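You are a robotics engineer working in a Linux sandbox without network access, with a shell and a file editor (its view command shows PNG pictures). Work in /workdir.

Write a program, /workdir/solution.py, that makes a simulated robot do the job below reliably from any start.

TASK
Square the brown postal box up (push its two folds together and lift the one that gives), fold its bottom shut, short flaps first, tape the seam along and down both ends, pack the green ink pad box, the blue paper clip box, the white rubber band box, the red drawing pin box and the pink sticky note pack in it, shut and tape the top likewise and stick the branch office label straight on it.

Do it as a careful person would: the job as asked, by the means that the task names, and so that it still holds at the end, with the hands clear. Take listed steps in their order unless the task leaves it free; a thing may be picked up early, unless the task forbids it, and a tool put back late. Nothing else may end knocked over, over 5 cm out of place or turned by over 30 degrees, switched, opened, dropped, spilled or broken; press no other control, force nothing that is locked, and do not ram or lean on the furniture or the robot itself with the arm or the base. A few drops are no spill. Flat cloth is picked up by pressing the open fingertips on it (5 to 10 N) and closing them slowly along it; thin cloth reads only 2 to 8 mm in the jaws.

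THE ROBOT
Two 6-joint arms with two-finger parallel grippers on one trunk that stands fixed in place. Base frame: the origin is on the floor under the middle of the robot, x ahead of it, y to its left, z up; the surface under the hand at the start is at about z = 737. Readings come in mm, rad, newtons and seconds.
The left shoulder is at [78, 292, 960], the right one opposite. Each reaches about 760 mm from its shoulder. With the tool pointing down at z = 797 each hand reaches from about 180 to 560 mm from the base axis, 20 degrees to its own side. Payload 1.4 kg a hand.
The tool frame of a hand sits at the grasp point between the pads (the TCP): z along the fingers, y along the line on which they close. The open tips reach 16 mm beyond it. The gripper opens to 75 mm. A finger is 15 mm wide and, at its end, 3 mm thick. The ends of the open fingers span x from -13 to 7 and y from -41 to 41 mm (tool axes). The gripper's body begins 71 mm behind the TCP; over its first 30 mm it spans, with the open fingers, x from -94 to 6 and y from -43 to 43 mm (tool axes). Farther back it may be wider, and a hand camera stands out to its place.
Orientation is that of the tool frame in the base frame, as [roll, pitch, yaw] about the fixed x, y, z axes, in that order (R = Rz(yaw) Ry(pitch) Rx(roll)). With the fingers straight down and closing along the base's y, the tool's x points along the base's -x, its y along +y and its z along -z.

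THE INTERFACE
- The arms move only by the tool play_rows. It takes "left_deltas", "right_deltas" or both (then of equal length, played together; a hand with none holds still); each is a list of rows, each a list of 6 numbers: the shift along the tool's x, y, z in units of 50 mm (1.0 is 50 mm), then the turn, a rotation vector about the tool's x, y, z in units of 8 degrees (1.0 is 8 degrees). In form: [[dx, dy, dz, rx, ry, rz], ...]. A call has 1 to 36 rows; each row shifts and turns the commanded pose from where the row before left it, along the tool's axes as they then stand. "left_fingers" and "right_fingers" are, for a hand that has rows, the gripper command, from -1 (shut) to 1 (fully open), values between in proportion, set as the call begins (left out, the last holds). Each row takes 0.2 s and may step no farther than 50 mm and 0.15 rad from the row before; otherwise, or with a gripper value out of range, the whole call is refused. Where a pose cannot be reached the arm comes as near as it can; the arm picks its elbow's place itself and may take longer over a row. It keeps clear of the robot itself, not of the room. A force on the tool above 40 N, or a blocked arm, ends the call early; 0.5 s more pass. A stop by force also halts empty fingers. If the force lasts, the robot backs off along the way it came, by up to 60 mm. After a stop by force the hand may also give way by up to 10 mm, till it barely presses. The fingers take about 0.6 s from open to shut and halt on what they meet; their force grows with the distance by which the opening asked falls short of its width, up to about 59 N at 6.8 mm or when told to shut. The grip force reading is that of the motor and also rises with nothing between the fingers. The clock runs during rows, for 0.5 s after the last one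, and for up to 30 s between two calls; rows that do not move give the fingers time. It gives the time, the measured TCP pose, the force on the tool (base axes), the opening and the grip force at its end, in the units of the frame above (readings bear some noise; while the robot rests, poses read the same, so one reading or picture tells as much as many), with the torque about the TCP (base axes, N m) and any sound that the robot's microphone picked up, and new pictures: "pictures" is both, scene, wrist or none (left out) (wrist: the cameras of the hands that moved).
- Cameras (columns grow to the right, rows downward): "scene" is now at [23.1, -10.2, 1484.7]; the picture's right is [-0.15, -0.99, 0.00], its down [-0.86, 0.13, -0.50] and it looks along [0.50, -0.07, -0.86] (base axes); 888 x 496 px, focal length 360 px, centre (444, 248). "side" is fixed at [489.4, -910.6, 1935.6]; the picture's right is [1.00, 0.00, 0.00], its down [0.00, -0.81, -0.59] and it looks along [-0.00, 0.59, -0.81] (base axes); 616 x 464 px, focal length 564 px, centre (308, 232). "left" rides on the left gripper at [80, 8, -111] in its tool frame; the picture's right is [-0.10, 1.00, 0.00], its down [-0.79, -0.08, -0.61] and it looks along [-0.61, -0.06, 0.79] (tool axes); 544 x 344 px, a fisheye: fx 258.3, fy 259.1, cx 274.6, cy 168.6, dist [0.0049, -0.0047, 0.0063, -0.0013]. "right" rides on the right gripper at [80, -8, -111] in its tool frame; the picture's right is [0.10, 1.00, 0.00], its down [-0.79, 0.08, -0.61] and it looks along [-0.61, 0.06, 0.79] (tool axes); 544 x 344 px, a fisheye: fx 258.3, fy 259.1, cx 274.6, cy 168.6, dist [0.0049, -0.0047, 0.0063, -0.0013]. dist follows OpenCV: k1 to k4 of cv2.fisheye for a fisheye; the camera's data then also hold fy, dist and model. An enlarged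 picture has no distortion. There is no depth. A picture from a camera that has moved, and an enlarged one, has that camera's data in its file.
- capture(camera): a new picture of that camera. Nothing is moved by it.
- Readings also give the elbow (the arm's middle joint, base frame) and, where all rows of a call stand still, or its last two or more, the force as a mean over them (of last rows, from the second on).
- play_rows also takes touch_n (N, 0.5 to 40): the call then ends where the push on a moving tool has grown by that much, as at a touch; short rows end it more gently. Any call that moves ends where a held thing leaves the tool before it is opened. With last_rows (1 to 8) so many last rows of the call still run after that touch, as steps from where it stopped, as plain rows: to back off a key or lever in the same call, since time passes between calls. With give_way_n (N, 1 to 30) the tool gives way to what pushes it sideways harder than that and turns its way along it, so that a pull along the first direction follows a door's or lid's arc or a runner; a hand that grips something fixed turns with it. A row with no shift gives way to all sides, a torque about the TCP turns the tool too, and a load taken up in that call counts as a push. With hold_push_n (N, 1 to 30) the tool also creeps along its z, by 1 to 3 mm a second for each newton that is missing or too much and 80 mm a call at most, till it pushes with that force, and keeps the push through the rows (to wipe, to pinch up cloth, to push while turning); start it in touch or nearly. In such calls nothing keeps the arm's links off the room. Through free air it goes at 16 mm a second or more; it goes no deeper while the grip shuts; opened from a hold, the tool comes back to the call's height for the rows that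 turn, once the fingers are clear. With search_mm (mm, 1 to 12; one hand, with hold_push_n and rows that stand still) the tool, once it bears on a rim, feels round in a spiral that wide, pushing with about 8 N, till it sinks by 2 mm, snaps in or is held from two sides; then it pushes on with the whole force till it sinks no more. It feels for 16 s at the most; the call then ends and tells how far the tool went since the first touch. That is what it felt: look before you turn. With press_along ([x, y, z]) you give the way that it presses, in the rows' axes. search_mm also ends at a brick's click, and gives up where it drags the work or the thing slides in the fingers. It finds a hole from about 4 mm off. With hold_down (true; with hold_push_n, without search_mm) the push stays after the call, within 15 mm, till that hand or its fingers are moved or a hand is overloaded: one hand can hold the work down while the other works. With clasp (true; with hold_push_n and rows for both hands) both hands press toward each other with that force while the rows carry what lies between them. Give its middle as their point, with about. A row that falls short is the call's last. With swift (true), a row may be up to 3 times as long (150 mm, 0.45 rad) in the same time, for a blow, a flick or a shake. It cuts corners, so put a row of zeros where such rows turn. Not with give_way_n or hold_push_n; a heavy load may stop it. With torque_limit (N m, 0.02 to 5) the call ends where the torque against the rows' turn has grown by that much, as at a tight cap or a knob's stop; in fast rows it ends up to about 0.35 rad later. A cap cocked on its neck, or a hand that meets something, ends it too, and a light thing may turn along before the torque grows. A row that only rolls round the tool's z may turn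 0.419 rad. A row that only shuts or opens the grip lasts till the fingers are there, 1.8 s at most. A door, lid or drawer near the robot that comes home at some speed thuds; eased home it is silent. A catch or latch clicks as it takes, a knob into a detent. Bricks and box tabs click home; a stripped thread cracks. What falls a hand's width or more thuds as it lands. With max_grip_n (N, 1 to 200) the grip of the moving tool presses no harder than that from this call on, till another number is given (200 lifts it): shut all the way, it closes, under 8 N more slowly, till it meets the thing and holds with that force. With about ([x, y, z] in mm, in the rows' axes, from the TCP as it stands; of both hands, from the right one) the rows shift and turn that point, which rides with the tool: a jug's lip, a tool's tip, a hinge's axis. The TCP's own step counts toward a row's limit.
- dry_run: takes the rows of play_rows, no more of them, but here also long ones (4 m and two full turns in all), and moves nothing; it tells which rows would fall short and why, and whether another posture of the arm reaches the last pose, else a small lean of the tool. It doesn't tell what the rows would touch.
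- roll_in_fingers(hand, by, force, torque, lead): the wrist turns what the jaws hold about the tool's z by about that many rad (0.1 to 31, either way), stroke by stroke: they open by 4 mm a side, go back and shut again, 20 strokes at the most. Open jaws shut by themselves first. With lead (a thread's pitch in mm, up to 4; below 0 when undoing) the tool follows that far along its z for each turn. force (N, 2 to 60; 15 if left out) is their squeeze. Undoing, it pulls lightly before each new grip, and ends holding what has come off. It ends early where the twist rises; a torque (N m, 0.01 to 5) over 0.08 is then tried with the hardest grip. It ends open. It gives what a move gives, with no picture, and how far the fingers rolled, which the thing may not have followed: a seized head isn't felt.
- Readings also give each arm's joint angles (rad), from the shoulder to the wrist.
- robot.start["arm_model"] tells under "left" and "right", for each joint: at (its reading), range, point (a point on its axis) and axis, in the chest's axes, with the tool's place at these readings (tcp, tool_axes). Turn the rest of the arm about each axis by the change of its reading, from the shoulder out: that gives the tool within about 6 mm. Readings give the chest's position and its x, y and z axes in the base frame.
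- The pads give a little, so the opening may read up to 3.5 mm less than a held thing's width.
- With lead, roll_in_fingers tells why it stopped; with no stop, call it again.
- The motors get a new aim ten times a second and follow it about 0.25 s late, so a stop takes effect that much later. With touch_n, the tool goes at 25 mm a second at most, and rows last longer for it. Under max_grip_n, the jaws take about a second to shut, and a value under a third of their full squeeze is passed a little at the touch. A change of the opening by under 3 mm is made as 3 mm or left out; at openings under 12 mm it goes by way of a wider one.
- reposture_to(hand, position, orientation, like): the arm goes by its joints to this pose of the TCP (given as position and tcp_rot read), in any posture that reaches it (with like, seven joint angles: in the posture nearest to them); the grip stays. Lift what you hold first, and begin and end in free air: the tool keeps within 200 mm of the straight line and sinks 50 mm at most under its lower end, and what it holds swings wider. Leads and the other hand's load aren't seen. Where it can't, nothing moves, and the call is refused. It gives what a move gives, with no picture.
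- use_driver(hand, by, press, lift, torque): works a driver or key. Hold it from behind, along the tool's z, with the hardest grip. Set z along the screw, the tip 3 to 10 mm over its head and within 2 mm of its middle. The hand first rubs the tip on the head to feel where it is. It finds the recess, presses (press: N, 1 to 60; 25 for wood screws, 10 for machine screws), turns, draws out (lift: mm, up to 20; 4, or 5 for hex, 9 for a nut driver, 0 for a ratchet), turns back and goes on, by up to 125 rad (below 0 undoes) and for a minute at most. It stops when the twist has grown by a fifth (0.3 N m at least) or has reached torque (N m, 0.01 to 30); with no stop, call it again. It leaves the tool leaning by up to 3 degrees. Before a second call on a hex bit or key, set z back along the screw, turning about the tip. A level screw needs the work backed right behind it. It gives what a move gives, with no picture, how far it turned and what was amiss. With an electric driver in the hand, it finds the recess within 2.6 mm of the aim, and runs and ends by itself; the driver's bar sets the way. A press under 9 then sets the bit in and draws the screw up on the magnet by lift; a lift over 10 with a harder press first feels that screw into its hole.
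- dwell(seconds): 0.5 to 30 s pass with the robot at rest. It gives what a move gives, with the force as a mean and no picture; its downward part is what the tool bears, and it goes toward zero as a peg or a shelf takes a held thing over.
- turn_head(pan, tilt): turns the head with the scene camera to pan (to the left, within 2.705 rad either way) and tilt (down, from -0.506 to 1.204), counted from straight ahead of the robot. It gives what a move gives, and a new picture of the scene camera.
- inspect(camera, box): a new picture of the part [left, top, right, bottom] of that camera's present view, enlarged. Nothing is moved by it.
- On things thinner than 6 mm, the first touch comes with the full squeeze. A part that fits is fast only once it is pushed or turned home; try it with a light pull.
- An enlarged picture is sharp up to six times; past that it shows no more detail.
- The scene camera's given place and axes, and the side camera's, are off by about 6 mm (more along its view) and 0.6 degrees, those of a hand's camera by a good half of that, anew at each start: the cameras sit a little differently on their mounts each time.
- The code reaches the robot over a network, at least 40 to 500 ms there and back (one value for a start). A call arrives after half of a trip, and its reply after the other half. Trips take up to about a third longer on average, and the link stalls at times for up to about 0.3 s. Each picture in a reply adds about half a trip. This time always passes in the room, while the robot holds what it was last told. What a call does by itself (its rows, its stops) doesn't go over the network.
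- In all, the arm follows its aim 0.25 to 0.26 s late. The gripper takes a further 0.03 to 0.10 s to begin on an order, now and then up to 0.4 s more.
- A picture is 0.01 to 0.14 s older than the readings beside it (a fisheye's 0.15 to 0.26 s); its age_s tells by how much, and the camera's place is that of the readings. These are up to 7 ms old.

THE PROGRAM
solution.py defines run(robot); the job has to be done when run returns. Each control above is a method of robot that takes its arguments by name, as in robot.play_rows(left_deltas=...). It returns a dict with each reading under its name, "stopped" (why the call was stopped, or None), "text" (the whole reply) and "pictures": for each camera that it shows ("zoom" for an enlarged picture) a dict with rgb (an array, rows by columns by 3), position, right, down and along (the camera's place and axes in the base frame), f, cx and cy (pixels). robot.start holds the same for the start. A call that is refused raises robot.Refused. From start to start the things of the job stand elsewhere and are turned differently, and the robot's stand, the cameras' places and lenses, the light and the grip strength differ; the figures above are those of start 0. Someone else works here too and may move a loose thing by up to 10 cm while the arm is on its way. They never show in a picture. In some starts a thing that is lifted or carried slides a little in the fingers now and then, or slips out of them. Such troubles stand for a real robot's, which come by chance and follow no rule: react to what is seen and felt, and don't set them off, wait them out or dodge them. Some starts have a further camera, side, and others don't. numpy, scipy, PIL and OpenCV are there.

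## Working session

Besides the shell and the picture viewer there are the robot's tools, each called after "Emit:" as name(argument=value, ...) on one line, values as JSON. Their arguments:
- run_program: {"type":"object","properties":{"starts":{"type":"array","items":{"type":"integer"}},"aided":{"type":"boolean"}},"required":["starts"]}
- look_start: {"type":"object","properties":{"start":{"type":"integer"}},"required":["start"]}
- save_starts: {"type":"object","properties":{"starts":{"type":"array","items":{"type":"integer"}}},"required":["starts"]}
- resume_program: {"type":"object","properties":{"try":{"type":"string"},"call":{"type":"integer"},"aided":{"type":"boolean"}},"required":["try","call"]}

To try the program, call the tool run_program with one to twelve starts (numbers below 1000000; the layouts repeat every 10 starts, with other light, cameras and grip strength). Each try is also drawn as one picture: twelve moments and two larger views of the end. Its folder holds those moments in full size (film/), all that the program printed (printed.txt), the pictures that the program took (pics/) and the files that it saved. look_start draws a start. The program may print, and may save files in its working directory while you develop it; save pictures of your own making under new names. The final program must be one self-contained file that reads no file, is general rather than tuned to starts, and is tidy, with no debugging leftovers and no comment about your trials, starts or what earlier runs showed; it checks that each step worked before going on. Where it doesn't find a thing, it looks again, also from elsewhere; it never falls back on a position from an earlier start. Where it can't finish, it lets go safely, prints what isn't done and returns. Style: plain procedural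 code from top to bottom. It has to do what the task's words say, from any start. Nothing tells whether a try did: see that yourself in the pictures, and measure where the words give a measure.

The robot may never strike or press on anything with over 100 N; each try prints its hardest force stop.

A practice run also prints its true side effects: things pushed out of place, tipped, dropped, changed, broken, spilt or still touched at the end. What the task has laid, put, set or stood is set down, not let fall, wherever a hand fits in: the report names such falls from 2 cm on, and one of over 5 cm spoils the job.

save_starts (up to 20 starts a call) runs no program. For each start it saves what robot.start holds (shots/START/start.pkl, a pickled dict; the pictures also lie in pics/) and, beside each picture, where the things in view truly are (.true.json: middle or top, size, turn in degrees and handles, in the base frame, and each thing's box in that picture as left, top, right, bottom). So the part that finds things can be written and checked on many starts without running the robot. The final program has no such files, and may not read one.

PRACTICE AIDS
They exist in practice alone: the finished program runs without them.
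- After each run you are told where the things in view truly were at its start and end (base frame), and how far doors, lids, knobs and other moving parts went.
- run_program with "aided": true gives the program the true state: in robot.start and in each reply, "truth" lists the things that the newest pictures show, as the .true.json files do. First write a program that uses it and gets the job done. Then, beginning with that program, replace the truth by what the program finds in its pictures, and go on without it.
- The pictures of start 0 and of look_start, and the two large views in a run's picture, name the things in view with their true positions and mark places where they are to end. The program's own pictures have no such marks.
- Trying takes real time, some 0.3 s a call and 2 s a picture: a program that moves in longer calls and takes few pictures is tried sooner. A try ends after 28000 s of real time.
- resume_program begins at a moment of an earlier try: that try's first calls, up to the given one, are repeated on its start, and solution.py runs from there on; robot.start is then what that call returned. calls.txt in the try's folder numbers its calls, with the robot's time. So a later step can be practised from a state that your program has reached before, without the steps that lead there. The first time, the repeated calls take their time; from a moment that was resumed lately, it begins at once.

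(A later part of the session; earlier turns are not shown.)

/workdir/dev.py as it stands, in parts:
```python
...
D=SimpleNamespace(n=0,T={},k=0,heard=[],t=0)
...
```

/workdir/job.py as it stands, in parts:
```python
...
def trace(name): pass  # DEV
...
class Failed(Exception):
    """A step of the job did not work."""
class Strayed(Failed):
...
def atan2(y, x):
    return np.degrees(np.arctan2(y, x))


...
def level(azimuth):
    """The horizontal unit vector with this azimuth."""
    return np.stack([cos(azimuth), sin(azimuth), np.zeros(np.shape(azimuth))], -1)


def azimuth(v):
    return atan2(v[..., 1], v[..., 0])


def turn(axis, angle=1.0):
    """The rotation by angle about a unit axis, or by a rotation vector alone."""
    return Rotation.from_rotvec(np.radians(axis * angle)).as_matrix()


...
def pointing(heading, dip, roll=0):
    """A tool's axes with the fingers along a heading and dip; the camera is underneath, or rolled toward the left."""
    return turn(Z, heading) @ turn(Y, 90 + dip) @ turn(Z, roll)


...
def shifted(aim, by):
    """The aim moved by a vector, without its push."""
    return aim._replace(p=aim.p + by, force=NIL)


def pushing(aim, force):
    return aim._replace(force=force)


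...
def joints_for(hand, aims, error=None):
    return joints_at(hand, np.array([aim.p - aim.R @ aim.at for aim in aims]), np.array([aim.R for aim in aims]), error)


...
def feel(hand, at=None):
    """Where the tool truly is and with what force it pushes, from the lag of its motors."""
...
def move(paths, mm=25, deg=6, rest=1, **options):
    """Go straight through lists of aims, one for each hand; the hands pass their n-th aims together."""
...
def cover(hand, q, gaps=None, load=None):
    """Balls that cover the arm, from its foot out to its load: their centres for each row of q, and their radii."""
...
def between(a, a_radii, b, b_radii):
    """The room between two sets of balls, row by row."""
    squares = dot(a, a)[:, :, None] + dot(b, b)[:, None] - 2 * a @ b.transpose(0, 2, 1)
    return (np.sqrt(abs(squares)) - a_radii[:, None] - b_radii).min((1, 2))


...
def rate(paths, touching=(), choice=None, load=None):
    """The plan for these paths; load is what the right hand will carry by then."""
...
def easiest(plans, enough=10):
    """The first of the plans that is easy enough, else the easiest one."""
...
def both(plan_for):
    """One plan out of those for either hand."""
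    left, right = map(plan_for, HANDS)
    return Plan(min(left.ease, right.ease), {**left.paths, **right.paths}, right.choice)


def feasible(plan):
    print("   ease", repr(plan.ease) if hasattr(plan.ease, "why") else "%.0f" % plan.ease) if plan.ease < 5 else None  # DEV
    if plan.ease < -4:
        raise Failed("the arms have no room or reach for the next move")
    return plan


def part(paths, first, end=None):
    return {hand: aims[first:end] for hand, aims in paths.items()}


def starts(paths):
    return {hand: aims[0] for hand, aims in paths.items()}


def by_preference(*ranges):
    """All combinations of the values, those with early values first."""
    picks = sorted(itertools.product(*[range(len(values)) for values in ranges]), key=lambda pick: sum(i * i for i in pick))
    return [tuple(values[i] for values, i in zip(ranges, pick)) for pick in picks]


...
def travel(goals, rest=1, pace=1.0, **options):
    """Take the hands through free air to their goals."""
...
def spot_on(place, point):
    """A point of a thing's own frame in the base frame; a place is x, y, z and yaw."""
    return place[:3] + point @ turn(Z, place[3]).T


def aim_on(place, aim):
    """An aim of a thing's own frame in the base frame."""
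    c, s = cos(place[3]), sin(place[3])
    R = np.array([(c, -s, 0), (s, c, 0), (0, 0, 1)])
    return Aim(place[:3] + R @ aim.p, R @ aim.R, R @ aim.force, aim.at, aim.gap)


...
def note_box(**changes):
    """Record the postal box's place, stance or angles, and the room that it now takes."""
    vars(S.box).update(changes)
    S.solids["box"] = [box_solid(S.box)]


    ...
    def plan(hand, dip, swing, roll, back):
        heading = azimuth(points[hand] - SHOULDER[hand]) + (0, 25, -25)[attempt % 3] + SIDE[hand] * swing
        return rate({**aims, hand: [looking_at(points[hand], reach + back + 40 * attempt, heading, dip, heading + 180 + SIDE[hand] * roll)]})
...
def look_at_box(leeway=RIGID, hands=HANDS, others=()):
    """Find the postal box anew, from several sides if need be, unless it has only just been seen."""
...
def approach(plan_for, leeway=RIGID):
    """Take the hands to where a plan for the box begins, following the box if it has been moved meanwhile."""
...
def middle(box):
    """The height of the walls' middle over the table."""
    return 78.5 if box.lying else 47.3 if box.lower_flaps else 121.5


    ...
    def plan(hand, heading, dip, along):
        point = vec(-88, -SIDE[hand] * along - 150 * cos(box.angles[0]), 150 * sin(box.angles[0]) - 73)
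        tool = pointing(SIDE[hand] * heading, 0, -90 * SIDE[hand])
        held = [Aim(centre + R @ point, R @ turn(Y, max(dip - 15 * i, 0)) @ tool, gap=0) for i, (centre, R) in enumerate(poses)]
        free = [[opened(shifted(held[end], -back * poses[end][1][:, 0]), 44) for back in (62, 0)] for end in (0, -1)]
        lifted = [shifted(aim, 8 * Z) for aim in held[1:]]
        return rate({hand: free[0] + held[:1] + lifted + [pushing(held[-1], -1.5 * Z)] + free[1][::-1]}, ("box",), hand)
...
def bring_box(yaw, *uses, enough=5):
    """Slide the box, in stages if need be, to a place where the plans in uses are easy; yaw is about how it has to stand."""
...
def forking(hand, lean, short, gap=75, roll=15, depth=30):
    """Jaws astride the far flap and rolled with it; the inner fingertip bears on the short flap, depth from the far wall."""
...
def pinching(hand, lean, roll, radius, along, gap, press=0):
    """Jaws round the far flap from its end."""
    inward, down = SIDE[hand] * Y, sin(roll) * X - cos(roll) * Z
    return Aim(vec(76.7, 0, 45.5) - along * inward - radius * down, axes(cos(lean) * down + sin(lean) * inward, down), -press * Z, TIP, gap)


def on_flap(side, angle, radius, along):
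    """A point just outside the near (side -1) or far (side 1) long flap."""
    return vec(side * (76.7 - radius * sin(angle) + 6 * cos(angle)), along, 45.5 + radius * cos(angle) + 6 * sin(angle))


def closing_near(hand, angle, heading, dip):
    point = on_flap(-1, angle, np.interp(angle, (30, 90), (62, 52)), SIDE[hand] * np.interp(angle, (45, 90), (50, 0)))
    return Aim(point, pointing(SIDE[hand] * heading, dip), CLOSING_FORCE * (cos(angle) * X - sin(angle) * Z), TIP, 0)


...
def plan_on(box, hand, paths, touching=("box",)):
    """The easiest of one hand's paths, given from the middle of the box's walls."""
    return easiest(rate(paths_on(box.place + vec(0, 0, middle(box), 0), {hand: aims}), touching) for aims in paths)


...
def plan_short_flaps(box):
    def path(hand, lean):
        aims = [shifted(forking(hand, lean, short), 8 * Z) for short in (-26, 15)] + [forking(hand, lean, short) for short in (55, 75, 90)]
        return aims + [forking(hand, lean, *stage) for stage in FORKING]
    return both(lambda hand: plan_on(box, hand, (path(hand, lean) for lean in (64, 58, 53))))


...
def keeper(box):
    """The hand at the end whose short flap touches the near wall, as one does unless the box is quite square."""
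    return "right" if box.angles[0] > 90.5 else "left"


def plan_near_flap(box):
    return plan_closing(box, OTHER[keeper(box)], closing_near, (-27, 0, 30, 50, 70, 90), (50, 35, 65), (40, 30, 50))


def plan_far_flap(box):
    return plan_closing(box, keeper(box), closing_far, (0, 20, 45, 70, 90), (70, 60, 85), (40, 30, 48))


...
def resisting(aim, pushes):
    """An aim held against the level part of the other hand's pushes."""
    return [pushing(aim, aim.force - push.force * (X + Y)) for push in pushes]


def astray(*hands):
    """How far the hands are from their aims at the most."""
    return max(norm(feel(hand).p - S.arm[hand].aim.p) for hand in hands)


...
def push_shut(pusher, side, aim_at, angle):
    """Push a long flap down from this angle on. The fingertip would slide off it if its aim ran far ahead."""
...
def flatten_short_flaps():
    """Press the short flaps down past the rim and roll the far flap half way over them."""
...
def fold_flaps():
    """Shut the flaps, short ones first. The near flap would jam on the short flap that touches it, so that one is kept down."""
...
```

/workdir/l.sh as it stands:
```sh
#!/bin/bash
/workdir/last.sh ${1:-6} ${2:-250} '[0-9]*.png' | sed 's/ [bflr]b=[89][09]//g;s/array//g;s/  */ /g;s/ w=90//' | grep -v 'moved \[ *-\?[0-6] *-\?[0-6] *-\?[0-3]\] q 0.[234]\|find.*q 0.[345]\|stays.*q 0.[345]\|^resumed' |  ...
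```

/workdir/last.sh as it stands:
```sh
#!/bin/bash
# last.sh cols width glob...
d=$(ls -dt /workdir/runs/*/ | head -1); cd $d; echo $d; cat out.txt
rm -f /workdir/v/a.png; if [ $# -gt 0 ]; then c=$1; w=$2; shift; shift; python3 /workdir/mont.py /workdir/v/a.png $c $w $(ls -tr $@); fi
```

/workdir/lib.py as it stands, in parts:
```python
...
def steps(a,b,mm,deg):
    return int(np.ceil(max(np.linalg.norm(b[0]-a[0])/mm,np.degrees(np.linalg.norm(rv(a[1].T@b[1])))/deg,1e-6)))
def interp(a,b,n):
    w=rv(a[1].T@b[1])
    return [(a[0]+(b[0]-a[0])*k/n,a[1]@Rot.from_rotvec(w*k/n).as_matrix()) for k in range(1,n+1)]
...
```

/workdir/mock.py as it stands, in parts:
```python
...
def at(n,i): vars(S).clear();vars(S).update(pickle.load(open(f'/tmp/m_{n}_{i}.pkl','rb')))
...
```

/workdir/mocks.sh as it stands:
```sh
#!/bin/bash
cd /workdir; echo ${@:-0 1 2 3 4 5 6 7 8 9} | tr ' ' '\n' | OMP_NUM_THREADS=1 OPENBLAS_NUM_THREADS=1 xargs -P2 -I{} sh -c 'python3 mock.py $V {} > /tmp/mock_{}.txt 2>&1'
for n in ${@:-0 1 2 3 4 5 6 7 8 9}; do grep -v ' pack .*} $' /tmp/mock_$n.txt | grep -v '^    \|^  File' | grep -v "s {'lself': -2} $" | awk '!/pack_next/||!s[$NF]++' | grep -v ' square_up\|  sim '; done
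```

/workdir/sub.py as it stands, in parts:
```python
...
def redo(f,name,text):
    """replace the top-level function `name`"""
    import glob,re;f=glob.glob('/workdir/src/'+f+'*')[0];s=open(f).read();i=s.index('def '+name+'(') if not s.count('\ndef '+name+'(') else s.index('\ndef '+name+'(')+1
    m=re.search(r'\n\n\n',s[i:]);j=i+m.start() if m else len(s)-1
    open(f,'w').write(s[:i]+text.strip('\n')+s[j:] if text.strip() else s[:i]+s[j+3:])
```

```bash
cd /workdir && ./l.sh 6 220 | tail -16
```

```text
 goal 59 angle 35 r 61 vigour 1.1 96 flap [15.2 3.3 3. ] yaw+6.3 w=87 bb=36 fb=25 lb=101 rb=88 bt=4 | l[3 8 3]F[-5 -1 -7] r[-9 7 18]F[ 11 2 -12]
 goal 59 angle 37 r 61 vigour 1.6 98 flap [16.7 3.7 1.8] yaw+7.6 w=87 bb=36 fb=26 lb=100 rb=88 bt=4 | l[4 8 2]F[-8 -1 -7] r[-8 5 18]F[ 13 2 -14]
 goal 61 angle 37 r 61 vigour 2.0 100 flap [16.7 3.7 1.8] yaw+7.6 w=87 bb=36 fb=26 lb=100 rb=88 bt=4 | l[3 8 2]F[-10 0 -6] r[-8 7 19]F[ 15 2 -17]
101 stuck [16.8 3.7 1.8] yaw+7.7 w=87 bb=36 fb=26 lb=100 rb=88 bt=4 | l[3 8 2]F[-10 0 -6] r[-8 7 19]F[ 15 2 -17]
 raw [13.4, 1.4, 7.6] [-14.8, -0.4, 16.7] [0.13, -0.12, 0.06] [26.3, 36.9, 100.4, 88.4]
{'left': ([ 10.6, 23.9, 117.6, -11.2, 29.4, -82.9]), 'right': ([ 47.1, 13. , 107.7, 10.1, 92. , 2.3])}
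between [61.8]
103 back [15.1 3. 1.8] yaw+7.7 w=87 bb=36 fb=12 lb=100 rb=88 bt=2 | l[1 7 3]F[ 1 -3 -8]
 raw [-0.3, 1.6, 10.0] [1.8, 1.6, 0.0] [-0.01, -0.03, 0.04] [12.3, 36.4, 100.3, 88.4]
106 again [13.2 2.6 1.7] yaw+7.7 w=87 bb=36 fb=19 rb=88 | l[-1 6 4]F[-5 -2 -8] r[ 5 -13 -11]F[ 4 0 -1]
 raw [5.5, 1.6, 10.7] [-6.6, -1.2, 0.3] [0.02, 0.02, 0.0] [19.1, 36.6, 99.9, 88.4]
108 again [21. 3.4 1.7] yaw+10.8 w=87 bb=36 fb=28 rb=88 | l[2 8 3]F[-5 -3 -7] r[ 2 -13 4]F[ 8 3 -10]
 raw [8.5, 2.9, 8.6] [-11.1, -5.6, 11.3] [0.08, -0.12, -0.02] [28.2, 36.8, 99.9, 88.4]
110 again [30.9 9.7 1.6] yaw+13.9 w=87 bb=36 fb=28 lb=100 rb=88 | l[ 9 15 3]F[-2 -4 -8] r[ 6 -8 20]F[ 9 6 -16]
 raw [7.6, 4.4, 8.6] [-10.3, -7.4, 18.2] [0.11, -0.19, 0.01] [28.8, 36.8, 100.1, 88.4]
== end call 109 t 302.5
```

```bash
cd /workdir && python3 - <<'EOF'
from job import *
g=np.mgrid[-94:6:21j,-43:43:19j,-101:-71:4j].reshape(3,-1).T
for lean in (72,68,64,58,53):
  o=[]
  for roll,gp,d in ((44,25,16),(40,20,15),(36,18,14),(33,16,13),(30,16,13)):
    a=forking('left',lean,100,gp,roll,d)
    p=a.p+(g-a.at)@a.R.T
    r=np.hypot(p[:,0]+76.7,p[:,2]-45.5)-77;y=p[:,1]-108
    o.append(np.where((r>0)|(y>0),np.hypot(r.clip(0),y.clip(0)),np.maximum(r,y)).min())
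  print(lean,np.round(o))
EOF
```

```text
72 [15. 15. 16. 19. 23.]
68 [ 7.  7. 10. 14. 18.]
64 [-2. -0.  5. 10. 15.]
58 [-9. -4.  2.  7. 12.]
53 [-11.  -5.   0.   5.  10.]
```

```bash
cd /workdir && ./ed <<'EOF'
sub('64','FORKING = ((92, 50, 15, 28), (97, 25, 22, 18), (100, 25, 44, 16))\n','')
redo('64','plan_short_flaps','''def plan_short_flaps(box):
    """Rolled any farther or leaning less, the grippers' bodies would be in the near flap's way."""
    def path(hand, lean, roll):
        aims = [shifted(forking(hand, lean, short), 8 * Z) for short in (-26, 15)] + [forking(hand, lean, short) for short in (55, 75, 90)]
        return aims + [forking(hand, lean, *stage) for stage in ((92, 50, 15, 28), (97, 25, 22, 18), (100, 17, roll, 13))]
    return both(lambda hand: plan_on(box, hand, (path(hand, *style) for style in ((69, 36), (64, 33), (58, 31), (53, 30)))))
''')
sub('64','np.interp(short, (20, 90), (60, 42))','np.interp(short, (20, 97, 100), (60, 41, 38))')
sub('64','np.interp(short, (-5, 15, 90), (0, 5, 7))','np.interp(short, (-5, 15, 97, 100), (0, 5, 7.5, 9))')
EOF
cat > exp.py <<'EOF'
from dev import *
def setup(steps):
    D.patience=0
    return steps[:9]
EOF
```

```text
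UNUSED at_height
UNUSED photo
```

Emit:
resume_program(try="079_start3", call=79, aided=true)

```text
start 3: the program ran to its end; ended at 314 s after 33 calls; force stops 0; side effects: none; picture: runs/086_start3/film.png
truly, at the start (base frame, mm): green ink pad box middle [517.0, 435.0, 769.0], turned -92.0 degrees; brown postal box inside top [455.0, 153.0, 828.0], turned -102.0 degrees; blue paper clip box middle [407.0, 438.0, 771.0], turned -92.0 degrees; white rubber band box middle [582.0, 343.0, 773.0], turned -92.0 degrees; red drawing pin box middle [400.0, 348.0, 772.0], turned -92.0 degrees; pink sticky note pack middle [488.0, 345.0, 774.0], turned -92.0 degrees; branch office label middle [406.0, -366.0, 825.0], turned -100.0 degrees; brown postal box back bottom flap middle [381.0, 16.0, 761.0], turned to 0.0 degrees (shut 90.0, open 0.0); brown postal box right bottom flap middle [377.0, -19.0, 754.0], turned to -0.0 degrees (shut 90.0, open 0.0); brown postal box back wall middle [463.0, -2.0, 761.0], turned to 178.0 degrees (shut 90.0, open 0.0); brown postal box right wall middle [455.0, -36.0, 754.0], turned to 2.0 degrees (shut 90.0, open 0.0); brown postal box front bottom flap middle [412.0, 163.0, 752.0], turned to 0.0 degrees (shut 90.0, open 0.0); brown postal box left bottom flap middle [423.0, 196.0, 758.0], turned to 0.0 degrees (shut 90.0, open 0.0); brown postal box left wall middle [501.0, 179.0, 758.0], turned to 2.0 degrees (shut 90.0, open 0.0); brown postal box back top flap middle [545.0, -19.0, 761.0], turned to 0.0 degrees (shut 90.0, open 0.0); brown postal box right top flap middle [534.0, -52.0, 754.0], turned to -0.0 degrees (shut 90.0, open 0.0)
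truly, at the end (base frame, mm): brown postal box middle [279.0, -4.0, 871.0], turned -84.0 degrees; green ink pad box middle [517.0, 435.0, 769.0], turned -92.0 degrees; brown postal box inside top [356.0, 4.0, 911.0], turned -84.0 degrees; blue paper clip box middle [407.0, 438.0, 771.0], turned -92.0 degrees; white rubber band box middle [582.0, 343.0, 773.0], turned -92.0 degrees; red drawing pin box middle [400.0, 348.0, 772.0], turned -92.0 degrees; pink sticky note pack middle [488.0, 345.0, 774.0], turned -92.0 degrees; branch office label middle [406.0, -366.0, 825.0], turned -100.0 degrees; brown postal box front bottom flap middle [309.0, -1.0, 941.0], turned to 51.2 degrees (shut 90.0, open 0.0); brown postal box right bottom flap middle [364.0, -71.0, 916.0], turned to 86.2 degrees (shut 90.0, open 0.0); brown postal box left bottom flap middle [348.0, 76.0, 915.0], turned to 87.8 degrees (shut 90.0, open 0.0); brown postal box back bottom flap middle [423.0, 8.0, 954.0], turned to 13.9 degrees (shut 90.0, open 0.0); brown postal box left wall middle [345.0, 114.0, 871.0], turned to 88.9 degrees (shut 90.0, open 0.0); brown postal box right wall middle [367.0, -109.0, 871.0], turned to 88.9 degrees (shut 90.0, open 0.0); brown postal box back wall middle [432.0, 9.0, 871.0], turned to 91.1 degrees (shut 90.0, open 0.0); brown postal box left top flap middle [345.0, 114.0, 791.0], turned to -0.0 degrees (shut 90.0, open 0.0)
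truly, parts that move: brown postal box back bottom flap turns from 90 (shut) to 0 (open) degrees: 0 at the start, -0.4 to 29.3 on the way, 13.9 at the end; brown postal box right bottom flap turns from 90 (shut) to 0 (open) degrees: -0 at the start, -0 to 109.3 on the way, 86.2 at the end; brown postal box back wall turns from 90 (shut) to 0 (open) degrees: 178 at the start, 88.1 to 178 on the way, 91.1 at the end; brown postal box right wall turns from 90 (shut) to 0 (open) degrees: 2 at the start, 2 to 91.9 on the way, 88.9 at the end; brown postal box front bottom flap turns from 90 (shut) to 0 (open) degrees: 0 at the start, -1.1 to 90.3 on the way, 51.2 at the end; brown postal box left bottom flap turns from 90 (shut) to 0 (open) degrees: 0 at the start, 0 to 115.6 on the way, 87.8 at the end; brown postal box left wall turns from 90 (shut) to 0 (open) degrees: 2 at the start, 2 to 91.9 on the way, 88.9 at the end; brown postal box back top flap turns from 90 (shut) to 0 (open) degrees: 0 at the start, -2.3 to 0.2 on the way, 0.2 at the end
```

```bash
cd /workdir && ./l.sh 6 220
```

```text
/workdir/runs/086_start3/
== 5 fold_flaps call 79 t 250.6
83 short [0.1 2.1 1.7] yaw-0.1 w=87 lb=115 rb=109 | l[ -7 4 -14]F[ 1 0 -4] r[ -7 -3 -11]F[ 1 0 -5]
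87 rolled [-7.8 1.3 1.7] yaw-0.1 w=87 bb=29 lb=106 | l[-6 -1 0]F[ 1 2 -7] r[-5 0 4]F[ 1 0 -10]
89 out [-8.8 -0.1 1.7] yaw-1.1 w=89 bb=28 lb=106 rb=85 | l[-4 0 0]F[ 1 2 -7]
 goal 14 angle 22 r 54 vigour 1.0 93 flap [-0.7 -2.7 4.7] yaw+3.4 TILT2 w=89 bb=28 fb=20 lb=107 rb=84 | l[-3 2 0]F[-7 2 -8] r[ 5 -12 -9]F[7 0 0]
 goal 46 angle 50 r 70 vigour 0.8 95 flap [ 0.2 -1.8 4.6] yaw+4.0 TILT2 w=88 bb=28 fb=48 lb=107 rb=86 | l[-3 3 -1]F[-5 1 -8] r[10 -3 5]F[ 4 0 -4]
 goal 74 angle 60 r 67 vigour 0.8 97 flap [-1.4 -5.3 1.7] yaw+4.0 w=89 bb=27 fb=59 lb=105 rb=87 | l[-4 1 0]F[-2 2 -8] r[ 5 19 18]F[ 1 -4 -5]
 goal 84 angle 88 r 61 vigour 1.1 99 flap [-1.9 -7.1 1.7] yaw+4.1 w=89 bb=27 lb=105 | l[-4 1 0]F[-2 2 -8] r[ 8 -6 -3]F[-1 -2 -5]
102 out [-2.8 -5.8 1.7] yaw+4.8 w=91 bb=13 ft=3 | r[ 0 -1 2]F[ 0 0 -12]
 goal 44 angle 93 r 94 vigour 1.0 106 flap [-57.2 -24.4 1.7] yaw+20.0 w=89 bb=14 | l[-49 11 -40]F[-2 0 0] r[ 5 -32 -24]F[ 2 0 -7]
108 far [-57. -24.2 1.7] yaw+19.4 w=89 bb=14 | l[-42 9 -4]F[ 8 -6 -17] r[ 4 -31 -23]F[-4 1 -8]
 box [359 3 5 89 52 13 90 90] moved [-63 -13 11] q 0.32 111 true [-3.1 0.9 1.7] yaw+0.5 w=88 bb=13 fb=51 lb=87 rb=86
Trouble with folding the bottom shut: the long flaps did not go down.
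111 in fold_flaps
112 trouble [-3.1 0.9 1.7] yaw+0.5 w=88 bb=13 fb=51 lb=87 rb=86 |
ENOUGH Error
```

```bash
cd /workdir && ./ed <<'EOF'
redo('64','plan_short_flaps','''def plan_short_flaps(box):
    """The far flap is rolled in two parts: until the near flap is down, the grippers' bodies must keep out of its way."""
    def path(hand, lean, roll):
        aims = [shifted(forking(hand, lean, short), 8 * Z) for short in (-26, 15)] + [forking(hand, lean, short) for short in (55, 75, 90)]
        stages = ((92, 50, 15, 28), (97, 25, 22, 18), (100, 17, roll, 13), (91, 17, 55, 14), (88, 12, 68, 15), (84, 26, 50, 19), (84, 26, 34, 19))
        aims += [forking(hand, lean, *stage) for stage in stages]
        return aims[:-2] + [shifted(aim, NIL) for aim in aims[-2:]]
    return both(lambda hand: plan_on(box, hand, (path(hand, *style) for style in ((69, 36), (64, 33), (58, 31), (53, 30)))))
''')
redo('64','flatten_short_flaps','''def flatten_short_flaps(paths):
    """Press the short flaps down past the rim and roll the far flap a little way over them."""
    move(part(paths, 1, 5), mm=9, rest=2)
    trace("short")  # DEV
    if astray(*HANDS) > 26:
        move({hand: aims[1::-1] for hand, aims in paths.items()})
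        raise Failed("the short flaps did not go flat")
    note_box(angles=vec(S.box.angles[0], S.box.angles[1], 20, 90, 90))
    move(part(paths, 5, 8), mm=5, deg=5)
    trace("rolled")  # DEV
''')
redo('64','draw_off','')
redo('64','push_shut','''def push_shut(plan, side, angle):
    """A hand leaves the far flap and pushes a long flap down from this angle on, never aiming far ahead of it."""
    (pusher, (start, *_)), = plan.paths.items()
    holder, aim_at, aim, vigour = OTHER[pusher], plan.choice, S.arm[pusher].aim, 1
    move({pusher: [shifted(aim, -back * aim.R[:, 2]) for back in (5, 85)]}, mm=18, rest=0)
    trace("out")  # DEV
    travel({pusher: shifted(start, 25 * Z)}, rest=0)
    move({pusher: [start]}, rest=0)
    hold, held = S.arm[holder].aim, feel(holder).p
    hinge = spot_on(S.box.place, vec(76.7 * side, 0, middle(S.box) + 45.5))
    for _ in range(10):
        goal = min(angle + 26, 90)
        aim = pushing(aim_at(goal), vigour * aim_at((angle + goal) / 2).force)
        move({pusher: [aim], holder: resisting(hold, [aim])}, mm=7, rest=2)
        x, _, z = (feel(pusher).p - (feel(holder).p - held) * (X + Y) - hinge) @ turn(Z, S.box.place[3])
        angle = atan2(-side * x, z) + 6
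        print("   goal %.0f angle %.0f r %.0f vigour %.1f" % (goal, angle, np.hypot(x, z), vigour), end=" "); trace("flap")  # DEV
        vigour = max(vigour + (goal - angle) / 50, 1)
        if not 28 < np.hypot(x, z) < 88 or vigour > 2.4:
            break
        if angle > 78:
            return move({pusher: [pushing(aim_at(90), -17 * Z)], holder: [hold]}, mm=7)
    raise Failed("a long flap did not go down")
''')
redo('64','fold_flaps','''def fold_flaps():
    """Shut the flaps, short ones first. The near flap would jam on the short flap that touches it, so that one is kept down."""
    look_at_box(vec(5, 50, 50, 45, 45))
    bring_box(azimuth(S.home), *FOLDING, enough=-1)
    near, far = feasible(plan_near_flap(S.box)), feasible(plan_far_flap(S.box))
    paths = approach(lambda: plan_short_flaps(S.box))
    near, far = feasible(plan_near_flap(S.box)), feasible(plan_far_flap(S.box))
    flatten_short_flaps(paths)
    push_shut(near, -1, -10)
    move({hand: paths[hand][8:] for hand in far.paths}, mm=5, deg=5)
    note_box(angles=vec(90, 90, 30, 90, 90))
    push_shut(far, 1, 30)
    trace("far")  # DEV
    move({hand: [shifted(S.arm[hand].aim, rise * Z) for rise in (0, 75)] for hand in HANDS}, mm=10)
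    note_box(angles=vec(90, 50, 50, 90, 90))
    look_at_box(vec(5, 50, 50, 0, 0))
    if min(S.box.angles[1:3]) < 38:
        raise Failed("the long flaps did not go down")
''')
sub('64','''    near, far = feasible(plan_near_flap(S.box)), feasible(plan_far_flap(S.box))
    paths = ''','    paths = ')
sub('64','CLOSING_FORCE = 8','CLOSING_FORCE = 7')
sub('64','(0, 20, 45, 70, 90), (70','(8, 30, 50, 70, 90), (70')
sub('64','np.interp(angle, (30, 90), (62, 52))','np.interp(angle, (15, 50, 90), (66, 56, 50))')
redo('40','at_height','')
EOF
grep -n -A6 'def photo' src/*.py; grep -n 'photo\|at_height' *.py | grep -v '^job' | head -5
```

```text
UNUSED photo
src/40_camera.py:64:def photo(camera):
src/40_camera.py-65-    """A new picture; the arms are to be at rest."""
src/40_camera.py-66-    S.view[camera] = view_of(S.robot.capture(camera=camera)["pictures"][camera], camera)
src/40_camera.py-67-    return S.view[camera]
src/40_camera.py-68-
src/40_camera.py-69-
src/40_camera.py-70-def close_up(camera, point, radius):
```

Emit:
resume_program(try="079_start3", call=79, aided=true)

```text
start 3: the program ran to its end; ended at 322 s after 41 calls; force stops 0; side effects: post carton back bottom is still touched; post carton front bottom is still touched; picture: runs/087_start3/film.png
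truly, at the start (base frame, mm): green ink pad box middle [517.0, 435.0, 769.0], turned -92.0 degrees; brown postal box inside top [455.0, 153.0, 828.0], turned -102.0 degrees; blue paper clip box middle [407.0, 438.0, 771.0], turned -92.0 degrees; white rubber band box middle [582.0, 343.0, 773.0], turned -92.0 degrees; red drawing pin box middle [400.0, 348.0, 772.0], turned -92.0 degrees; pink sticky note pack middle [488.0, 345.0, 774.0], turned -92.0 degrees; branch office label middle [406.0, -366.0, 825.0], turned -100.0 degrees; brown postal box back bottom flap middle [381.0, 16.0, 761.0], turned to 0.0 degrees (shut 90.0, open 0.0); brown postal box right bottom flap middle [377.0, -19.0, 754.0], turned to -0.0 degrees (shut 90.0, open 0.0); brown postal box back wall middle [463.0, -2.0, 761.0], turned to 178.0 degrees (shut 90.0, open 0.0); brown postal box right wall middle [455.0, -36.0, 754.0], turned to 2.0 degrees (shut 90.0, open 0.0); brown postal box front bottom flap middle [412.0, 163.0, 752.0], turned to 0.0 degrees (shut 90.0, open 0.0); brown postal box left bottom flap middle [423.0, 196.0, 758.0], turned to 0.0 degrees (shut 90.0, open 0.0); brown postal box left wall middle [501.0, 179.0, 758.0], turned to 2.0 degrees (shut 90.0, open 0.0); brown postal box back top flap middle [545.0, -19.0, 761.0], turned to 0.0 degrees (shut 90.0, open 0.0); brown postal box right top flap middle [534.0, -52.0, 754.0], turned to -0.0 degrees (shut 90.0, open 0.0)
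truly, at the end (base frame, mm): brown postal box middle [321.0, 15.0, 870.0], turned -95.0 degrees; green ink pad box middle [517.0, 435.0, 769.0], turned -92.0 degrees; brown postal box inside top [397.0, 9.0, 910.0], turned -95.0 degrees; blue paper clip box middle [407.0, 438.0, 771.0], turned -92.0 degrees; white rubber band box middle [582.0, 343.0, 773.0], turned -92.0 degrees; red drawing pin box middle [400.0, 348.0, 772.0], turned -92.0 degrees; pink sticky note pack middle [488.0, 345.0, 774.0], turned -92.0 degrees; branch office label middle [406.0, -366.0, 825.0], turned -100.0 degrees; brown postal box left bottom flap middle [405.0, 85.0, 912.0], turned to 90.0 degrees (shut 90.0, open 0.0); brown postal box front bottom flap middle [359.0, 12.0, 916.0], turned to 90.3 degrees (shut 90.0, open 0.0); brown postal box back bottom flap middle [442.0, 11.0, 938.0], turned to 56.5 degrees (shut 90.0, open 0.0); brown postal box right bottom flap middle [389.0, -62.0, 912.0], turned to 90.0 degrees (shut 90.0, open 0.0); brown postal box left wall middle [407.0, 123.0, 870.0], turned to 92.3 degrees (shut 90.0, open 0.0); brown postal box back wall middle [474.0, 8.0, 871.0], turned to 87.7 degrees (shut 90.0, open 0.0); brown postal box right wall middle [388.0, -100.0, 870.0], turned to 92.3 degrees (shut 90.0, open 0.0); brown postal box left top flap middle [408.0, 123.0, 790.0], turned to -0.0 degrees (shut 90.0, open 0.0)
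truly, parts that move: brown postal box back bottom flap turns from 90 (shut) to 0 (open) degrees: 0 at the start, -0.4 to 57.5 on the way, 56.5 at the end; brown postal box right bottom flap turns from 90 (shut) to 0 (open) degrees: -0 at the start, -0 to 109.3 on the way, 90 at the end; brown postal box back wall turns from 90 (shut) to 0 (open) degrees: 178 at the start, 87.7 to 178 on the way, 87.7 at the end; brown postal box right wall turns from 90 (shut) to 0 (open) degrees: 2 at the start, 2 to 92.3 on the way, 92.3 at the end; brown postal box front bottom flap turns from 90 (shut) to 0 (open) degrees: 0 at the start, -1.1 to 90.3 on the way, 90.3 at the end; brown postal box left bottom flap turns from 90 (shut) to 0 (open) degrees: 0 at the start, 0 to 115.7 on the way, 90 at the end; brown postal box left wall turns from 90 (shut) to 0 (open) degrees: 2 at the start, 2 to 92.3 on the way, 92.3 at the end; brown postal box back top flap turns from 90 (shut) to 0 (open) degrees: 0 at the start, 0 to 0.2 on the way, 0.2 at the end
```

```bash
cd /workdir && ./l.sh 6 220
```

```text
/workdir/runs/087_start3/
== 5 fold_flaps call 79 t 250.6
83 short [0.4 3.3 1.7] yaw+0.1 w=87 lb=115 rb=109 | l[ -7 4 -14]F[ 1 0 -4] r[ -8 -3 -10]F[ 0 0 -5]
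87 rolled [-7. 2.9 1.7] yaw-0.1 w=87 bb=29 lb=106 | l[-4 -1 -1]F[ 0 2 -7] r[-4 -1 4]F[ 1 0 -10]
89 out [-7.2 3. 1.7] yaw-0.3 w=87 bb=28 lb=106 rb=87 | l[-3 -1 0]F[ 0 3 -7]
 goal 16 angle 21 r 57 vigour 1.0 93 flap [-4.5 2.3 3.6] yaw+1.2 w=87 bb=28 fb=19 lb=107 rb=87 | l[-4 0 -1]F[-7 3 -7] r[ 1 -8 -9]F[6 0 0]
 goal 47 angle 51 r 55 vigour 1.0 95 flap [-4.4 2.3 3.6] yaw+1.3 w=87 bb=28 fb=52 lb=107 rb=87 | l[-3 2 -1]F[-5 2 -8] r[ 1 -6 -4]F[ 6 1 -5]
 goal 77 angle 58 r 55 vigour 1.0 97 flap [-4.3 0.7 1.8] yaw+1.7 w=88 bb=28 fb=59 lb=106 rb=86 | l[-3 1 -1]F[-3 2 -8] r[-3 26 17]F[ 2 -5 -5]
 goal 84 angle 88 r 62 vigour 1.4 99 flap [-5.4 -8.4 1.7] yaw+1.7 w=92 bb=27 lb=105 | l[-4 1 -1]F[-2 2 -8] r[10 -8 -3]F[-1 -2 -6]
105 out [-2.9 -8.3 1.7] yaw+2.0 w=91 bb=26 | r[-1 -3 1]F[ 0 0 -17]
 goal 56 angle 71 r 74 vigour 1.0 109 flap [-23.5 -10.2 0.8] yaw+1.0 w=92 bb=53 ft=12 | l[-10 2 -4]F[-3 -1 -5] r[ 13 -20 -3]F[ 1 0 -15]
 goal 90 angle 73 r 53 vigour 1.0 111 flap [-23.3 -10.2 0.9] yaw+0.9 w=92 bb=49 ft=12 | l[ 9 -4 15]F[-1 -1 -9] r[ 12 -18 -3]F[ -2 1 -16]
 goal 90 angle 73 r 52 vigour 1.3 113 flap [-23.5 -10.2 0.8] yaw+1.0 w=92 bb=49 ft=12 | l[11 -4 14]F[ -2 0 -11] r[ 12 -18 -3]F[ -2 0 -16]
 goal 90 angle 73 r 51 vigour 1.7 115 flap [-23.5 -10.1 0.8] yaw+0.9 w=92 bb=51 | l[11 -4 14]F[ -2 0 -13] r[ 12 -18 -3]F[ -2 0 -16]
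 goal 90 angle 76 r 51 vigour 2.0 117 flap [-23.6 -10.2 0.8] yaw+1.0 w=92 bb=53 | l[10 -4 11]F[ -2 0 -16] r[ 12 -18 -3]F[ -1 0 -16]
 goal 90 angle 81 r 51 vigour 2.3 119 flap [-23.8 -10.2 0.8] yaw+0.9 w=92 bb=56 | l[ 9 -4 7]F[ -3 1 -17] r[ 12 -18 -3]F[ -1 0 -16]
Trouble with folding the bottom shut: a long flap did not go down.
119 in fold_flaps push_shut
120 trouble [-23.8 -10.2 0.8] yaw+0.9 w=92 bb=56 | l[ 9 -4 7]F[ -3 1 -17] r[ 12 -18 -3]F[ -1 0 -16]
ENOUGH Error
```

```bash
cd /workdir && ./ed <<'EOF'
redo('64','closing_near','''def closing_near(hand, angle, heading, dip):
    """In the end the fingers stand nearly upright, so that they grip the flap and steady the box."""
    point = on_flap(-1, angle, np.interp(angle, (15, 50, 90), (66, 56, 44)), SIDE[hand] * np.interp(angle, (45, 90), (25, 10)))
    tool = pointing(SIDE[hand] * heading, np.interp(angle, (20, 90), (dip, 76)))
    return Aim(point, tool, CLOSING_FORCE * (cos(angle) * X - sin(angle) * Z), TIP, 0)
''')
sub('64','-17 * Z','-12 * Z')
sub('64','(50, 35, 65), (40, 30, 50))','(35, 50, 15, 0, -20), (40, 30, 50))')
redo('40','photo','')
EOF
python3 - <<'EOF'
from mock import *
import inspect
for n in (3,6,9):
  at(n,5)
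  near,far,sh=plan_near_flap(S.box),plan_far_flap(S.box),plan_short_flaps(S.box)
  for hd in (50,35,15,0,-20,-45):
    a=aim_on(S.box.place+vec(0,0,middle(S.box),0),closing_near('right',90,hd,40))
    q,m=joints_for('right',[a]);c=cover('right',q,[0])
    print(n,hd,m.round(),*[between(*cover('left',joints_for('left',p)[0],[x.gap for x in p]),c[0].repeat(len(p),0),c[1]).min().round() for p in (far.paths['left'],sh.paths['left'][7:])],end=' | ')
  print()
EOF
```

```text
3 50 [28.] -25.0 31.0 | 3 35 [28.] -23.0 33.0 | 3 15 [25.] -10.0 40.0 | 3 0 [22.] -2.0 50.0 | 3 -20 [16.] -3.0 56.0 | 3 -45 [9.] 0.0 53.0 | 
6 50 [27.] -25.0 31.0 | 6 35 [27.] -23.0 33.0 | 6 15 [26.] -10.0 40.0 | 6 0 [24.] -2.0 50.0 | 6 -20 [19.] -3.0 56.0 | 6 -45 [12.] 0.0 53.0 | 
9 50 [31.] -25.0 31.0 | 9 35 [31.] -23.0 33.0 | 9 15 [30.] -10.0 40.0 | 9 0 [28.] -2.0 50.0 | 9 -20 [24.] -3.0 56.0 | 9 -45 [17.] 0.0 53.0 | 
```

```bash
cd /workdir && ./ed <<'EOF'
sub('64','np.interp(angle, (45, 90), (25, 10))','np.interp(angle, (20, 90), (10, -10))')
sub('64','pointing(SIDE[hand] * heading, np.interp(angle, (20, 90), (dip, 76)))','pointing(SIDE[hand] * np.interp(angle, (20, 90), (heading, -5)), np.interp(angle, (20, 90), (dip, 76)))')
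sub('64','(35, 50, 15, 0, -20), (40, 30, 50))','(20, 35, 50, 0), (35, 45, 25))')
EOF
./mocks.sh 3 1 5 9 | tail -30 | cut -c1-200
```

```text
L 3 [478.  71. 750. -12.]
  5 fold_flaps [-56 -67   4] 1s {'rq4': -6} 
  17 fold_flaps [-21 -12  20] 1s {'rq3': -10} 
  18 turn_for_taping [-44  89  92] 5s  4rreach@10
  21 stick_label [ 0  0 20] 1s  4rq6+@8
L 1 [568. 119. 744.  25.]
  5 fold_flaps [-156  -42  -14] 1s {'rq4': -8, 'rreach': -11} 
  15 crease_short_flap [-97 -95 -31] 3s {'l:box': -6} 
  21 stick_label [ -5 -30   1] 2s  0r:tap@1
L 5 [402.  53. 732.   7.]
L 9 [ 481. -118.  739.   -4.]
  8 overturn [  9 -17  45] 10s  4l:table@9
  15 crease_short_flap [-11  -3  -2] 1s {'l:box': -48} 
```

Emit:
resume_program(try="079_start3", call=79, aided=true)

```text
start 3: the program ran to its end; ended at 304 s after 27 calls; force stops 0; side effects: post carton front bottom is still touched; picture: runs/088_start3/film.png
truly, at the start (base frame, mm): green ink pad box middle [517.0, 435.0, 769.0], turned -92.0 degrees; brown postal box inside top [455.0, 153.0, 828.0], turned -102.0 degrees; blue paper clip box middle [407.0, 438.0, 771.0], turned -92.0 degrees; white rubber band box middle [582.0, 343.0, 773.0], turned -92.0 degrees; red drawing pin box middle [400.0, 348.0, 772.0], turned -92.0 degrees; pink sticky note pack middle [488.0, 345.0, 774.0], turned -92.0 degrees; branch office label middle [406.0, -366.0, 825.0], turned -100.0 degrees; brown postal box back bottom flap middle [381.0, 16.0, 761.0], turned to 0.0 degrees (shut 90.0, open 0.0); brown postal box right bottom flap middle [377.0, -19.0, 754.0], turned to -0.0 degrees (shut 90.0, open 0.0); brown postal box back wall middle [463.0, -2.0, 761.0], turned to 178.0 degrees (shut 90.0, open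 0.0); brown postal box right wall middle [455.0, -36.0, 754.0], turned to 2.0 degrees (shut 90.0, open 0.0); brown postal box front bottom flap middle [412.0, 163.0, 752.0], turned to 0.0 degrees (shut 90.0, open 0.0); brown postal box left bottom flap middle [423.0, 196.0, 758.0], turned to 0.0 degrees (shut 90.0, open 0.0); brown postal box left wall middle [501.0, 179.0, 758.0], turned to 2.0 degrees (shut 90.0, open 0.0); brown postal box back top flap middle [545.0, -19.0, 761.0], turned to 0.0 degrees (shut 90.0, open 0.0); brown postal box right top flap middle [534.0, -52.0, 754.0], turned to -0.0 degrees (shut 90.0, open 0.0)
truly, at the end (base frame, mm): brown postal box middle [337.0, 18.0, 871.0], turned -95.0 degrees; green ink pad box middle [517.0, 435.0, 769.0], turned -92.0 degrees; brown postal box inside top [414.0, 12.0, 911.0], turned -95.0 degrees; blue paper clip box middle [407.0, 438.0, 771.0], turned -92.0 degrees; white rubber band box middle [582.0, 343.0, 773.0], turned -92.0 degrees; red drawing pin box middle [400.0, 348.0, 772.0], turned -92.0 degrees; pink sticky note pack middle [488.0, 345.0, 774.0], turned -92.0 degrees; branch office label middle [406.0, -366.0, 825.0], turned -100.0 degrees; brown postal box front bottom flap middle [375.0, 15.0, 917.0], turned to 90.0 degrees (shut 90.0, open 0.0); brown postal box left bottom flap middle [420.0, 85.0, 913.0], turned to 89.7 degrees (shut 90.0, open 0.0); brown postal box back bottom flap middle [474.0, 6.0, 951.0], turned to 26.3 degrees (shut 90.0, open 0.0); brown postal box right bottom flap middle [408.0, -62.0, 913.0], turned to 89.7 degrees (shut 90.0, open 0.0); brown postal box back wall middle [491.0, 5.0, 871.0], turned to 90.1 degrees (shut 90.0, open 0.0); brown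 postal box left wall middle [423.0, 123.0, 871.0], turned to 89.9 degrees (shut 90.0, open 0.0); brown postal box right wall middle [405.0, -100.0, 871.0], turned to 89.9 degrees (shut 90.0, open 0.0); brown postal box front top flap middle [340.0, 18.0, 788.0], turned to 4.3 degrees (shut 90.0, open 0.0)
truly, parts that move: brown postal box back bottom flap turns from 90 (shut) to 0 (open) degrees: 0 at the start, -0.4 to 54.7 on the way, 26.3 at the end; brown postal box right bottom flap turns from 90 (shut) to 0 (open) degrees: -0 at the start, -0 to 109.3 on the way, 89.7 at the end; brown postal box back wall turns from 90 (shut) to 0 (open) degrees: 178 at the start, 89.5 to 178 on the way, 90.1 at the end; brown postal box right wall turns from 90 (shut) to 0 (open) degrees: 2 at the start, 2 to 90.5 on the way, 89.9 at the end; brown postal box front bottom flap turns from 90 (shut) to 0 (open) degrees: 0 at the start, -1.1 to 90.3 on the way, 90 at the end; brown postal box left bottom flap turns from 90 (shut) to 0 (open) degrees: 0 at the start, 0 to 115.8 on the way, 89.7 at the end; brown postal box left wall turns from 90 (shut) to 0 (open) degrees: 2 at the start, 2 to 90.5 on the way, 89.9 at the end; brown postal box back top flap turns from 90 (shut) to 0 (open) degrees: 0 at the start, -0.8 to 0 on the way, -0.8 at the end
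```

```bash
cd /workdir && ./l.sh 6 220
```

```text
/workdir/runs/088_start3/
== 5 fold_flaps call 79 t 250.6
83 short [0.1 2.3 1.7] yaw-0.1 w=87 lb=115 rb=109 | l[ -8 4 -14]F[ 1 0 -4] r[ -8 -4 -10]F[ 1 0 -5]
87 rolled [-6.4 2.3 1.7] yaw+0.1 w=87 bb=30 lb=106 rb=100 | l[-3 -1 0]F[ 0 3 -7] r[-4 -1 3]F[ 1 0 -9]
89 out [-6.9 1.6 1.7] yaw-0.6 w=88 bb=27 lb=106 rb=87 | l[-3 -1 0]F[ 0 3 -7]
 goal 16 angle 24 r 72 vigour 1.0 93 flap [-1.5 -1.1 3.2] yaw+3.0 w=88 bb=27 fb=18 lb=106 rb=87 | l[-4 0 0]F[-7 3 -8] r[ 7 -7 4]F[ 7 1 -2]
 goal 50 angle 54 r 74 vigour 1.0 95 flap [-1.5 -1. 3.4] yaw+3.0 w=88 bb=27 fb=49 lb=106 rb=87 | l[-4 0 0]F[-5 2 -8] r[16 4 8]F[ 3 -1 -6]
 goal 80 angle 86 r 70 vigour 1.0 97 flap [-7.4 -6.1 1.7] yaw+0.5 bb=27 fb=83 lb=105 | l[-6 -2 1]F[-2 3 -8] r[21 7 -1]F[-1 -1 -4]
103 out [-9. -5.5 1.7] yaw+1.2 w=89 bb=26 ft=5 | r[18 11 -1]F[ -2 -1 -10]
104 STOPPED stopped in row 11 (left hand): the arm was blocked (arm near the other arm); the commanded pose is now the measured one
104 TEXT ['left hand out of reach, approached as far as the arm can: row 11 (row 11: the arm would meet the other arm; short by 13.0 mm and 0.052 rad)
Trouble with folding the bottom shut: stopped in row 11 (left hand): the arm was blocked (arm near the other arm); the commanded pose is now the measu
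105 in fold_flaps push_shut travel play
106 trouble [-8. -5.4 1.7] yaw+1.2 w=89 bb=26 ft=4 |
ENOUGH Error
```

```bash
cd /workdir && ./ed <<'EOF'
redo('64','closing_near','''def closing(hand, angle, heading, dip):
    """Shut fingertips on the near flap. They stand nearly square on it, so that they grip it and steady the box."""
    inward, outward = cos(angle) * X - sin(angle) * Z, sin(angle) * X + cos(angle) * Z
    tool = pointing(SIDE[hand] * heading, np.interp(angle, (20, 90), (dip, 76)))
    return Aim(NEAR_HINGE + 52 * outward - 6 * inward, tool, 8 * inward, TIP, 0)
''')
for f in ('closing_far','on_flap','plan_closing'): redo('64',f,'')
sub('64','CLOSING_FORCE = 7','NEAR_HINGE = vec(-76.7, 0, 45.5)')
redo('64','plan_short_flaps','''def plan_short_flaps(box):
    """Rolled any farther or leaning less, the grippers' bodies would be in the near flap's way."""
    def path(hand, lean, roll):
        aims = [shifted(forking(hand, lean, short), 8 * Z) for short in (-26, 15)] + [forking(hand, lean, short) for short in (55, 75, 90)]
        return aims + [forking(hand, lean, *stage) for stage in ((92, 50, 15, 28), (97, 25, 22, 18), (100, 17, roll, 13))]
    return both(lambda hand: plan_on(box, hand, (path(hand, *style) for style in ((69, 36), (64, 33), (58, 31), (53, 30)))))
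''')
redo('64','plan_near_flap','''def plan_near_flap(box):
    """The way of the hand that pushes the near flap; the choice gives its aim for any angle of this flap."""
    hand = OTHER[keeper(box)]

    def plan(heading, dip):
        def aim_at(angle):
            return aim_on(box.place + vec(0, 0, middle(box), 0), closing(hand, angle, heading, dip))
        return rate({hand: [shifted(aim_at(-30), NIL), *map(aim_at, (0, 30, 50, 70, 90))]}, ("box",), aim_at)
    return easiest(itertools.starmap(plan, by_preference((20, 35, 0, 50), (35, 45, 25))))
''')
redo('64','plan_far_flap','''def plan_far_flap(box):
    """The jaws astride the far flap close on it, roll it nearly shut, let it spring back and draw off its end."""
    stages = ((45, 30, 82, 14, 2), (58, 50, 89, 12, 4), (58, 50, 89, 0, 4), (84, 50, 89, 0, 9),
              (60, 50, 89, 26, 0), (46, 50, 95, 26, 0), (42, 50, 115, 26, 0), (42, 50, 145, 26, 0))
    return plan_on(box, keeper(box), ([pinching(keeper(box), lean, *stage) for stage in stages] for lean in (78, 70, 63)))
''')
redo('64','push_shut','''def shut_near_flap():
    """One hand leaves the far flap and pushes the near one down, never aiming far ahead of it, and stays there."""
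    _, paths, aim_at = feasible(plan_near_flap(S.box))
    holder, pusher = keeper(S.box), OTHER[keeper(S.box)]
    aim, hold, held = S.arm[pusher].aim, S.arm[holder].aim, feel(holder).p
    move({pusher: [shifted(aim, -back * aim.R[:, 2]) for back in (5, 85)]}, mm=18, rest=0)
    trace("out")  # DEV
    travel(starts(paths), rest=0)
    hinge, angle, vigour = spot_on(S.box.place, NEAR_HINGE + middle(S.box) * Z), -10, 1
    for _ in range(10):
        goal = min(angle + 26, 90)
        aim = pushing(aim_at(goal), vigour * aim_at((angle + goal) / 2).force)
        move({pusher: [aim], holder: resisting(hold, [aim])}, mm=7, rest=2)
        x, _, z = (feel(pusher).p - (feel(holder).p - held) * (X + Y) - hinge) @ turn(Z, S.box.place[3])
        angle = atan2(x, z) + 4
        print("   goal %.0f angle %.0f r %.0f vigour %.1f" % (goal, angle, np.hypot(x, z), vigour), end=" "); trace("flap")  # DEV
        vigour = max(vigour + (goal - angle) / 50, 1)
        if not 25 < np.hypot(x, z) < 88 or vigour > 2.4:
            break
        if angle > 76:
            return move({pusher: [pushing(aim_at(90), -11 * Z)], holder: [hold]}, mm=7)
    raise Failed("the near flap did not go down")
''')
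redo('64','fold_flaps','''def fold_flaps():
    """Shut the flaps, short ones first. The near flap would jam on the short flap that touches it, so that one is kept down."""
    look_at_box(vec(5, 50, 50, 45, 45))
    bring_box(azimuth(S.home), *FOLDING, enough=-1)
    flatten_short_flaps()
    shut_near_flap()
    far = feasible(plan_far_flap(S.box)).paths
    move(part(far, 0, 4), mm=5, deg=4, rest=2)
    trace("far")  # DEV
    move(part(far, 4), mm=18)
    pusher = OTHER[keeper(S.box)]
    move({pusher: [shifted(S.arm[pusher].aim, rise * Z) for rise in (0, 75)]}, mm=10)
    note_box(angles=vec(90, 50, 42, 90, 90))
    look_at_box(vec(5, 50, 50, 0, 0))
    if min(S.box.angles[1:3]) < 32:
        raise Failed("the long flaps did not go down")
''')
sub('64','def flatten_short_flaps(paths):','def flatten_short_flaps():')
sub('64','''way over them."""
''','''way over them."""
    paths = approach(lambda: plan_short_flaps(S.box))
''')
sub('70','''    move({"left": [shifted(first["left"][0], 30 * Z), first["left"][0]]}, mm=8)
''','''    midway = level(S.box.place[3]) * 38 * (sin(S.box.angles[1]) - sin(S.box.angles[2]))  # between the flaps' edges
    move({"left": [shifted(first["left"][0], midway + rise * Z) for rise in (60, 30)] + first["left"][:1]}, mm=8)
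''')
EOF
```

```text
(no output)
```

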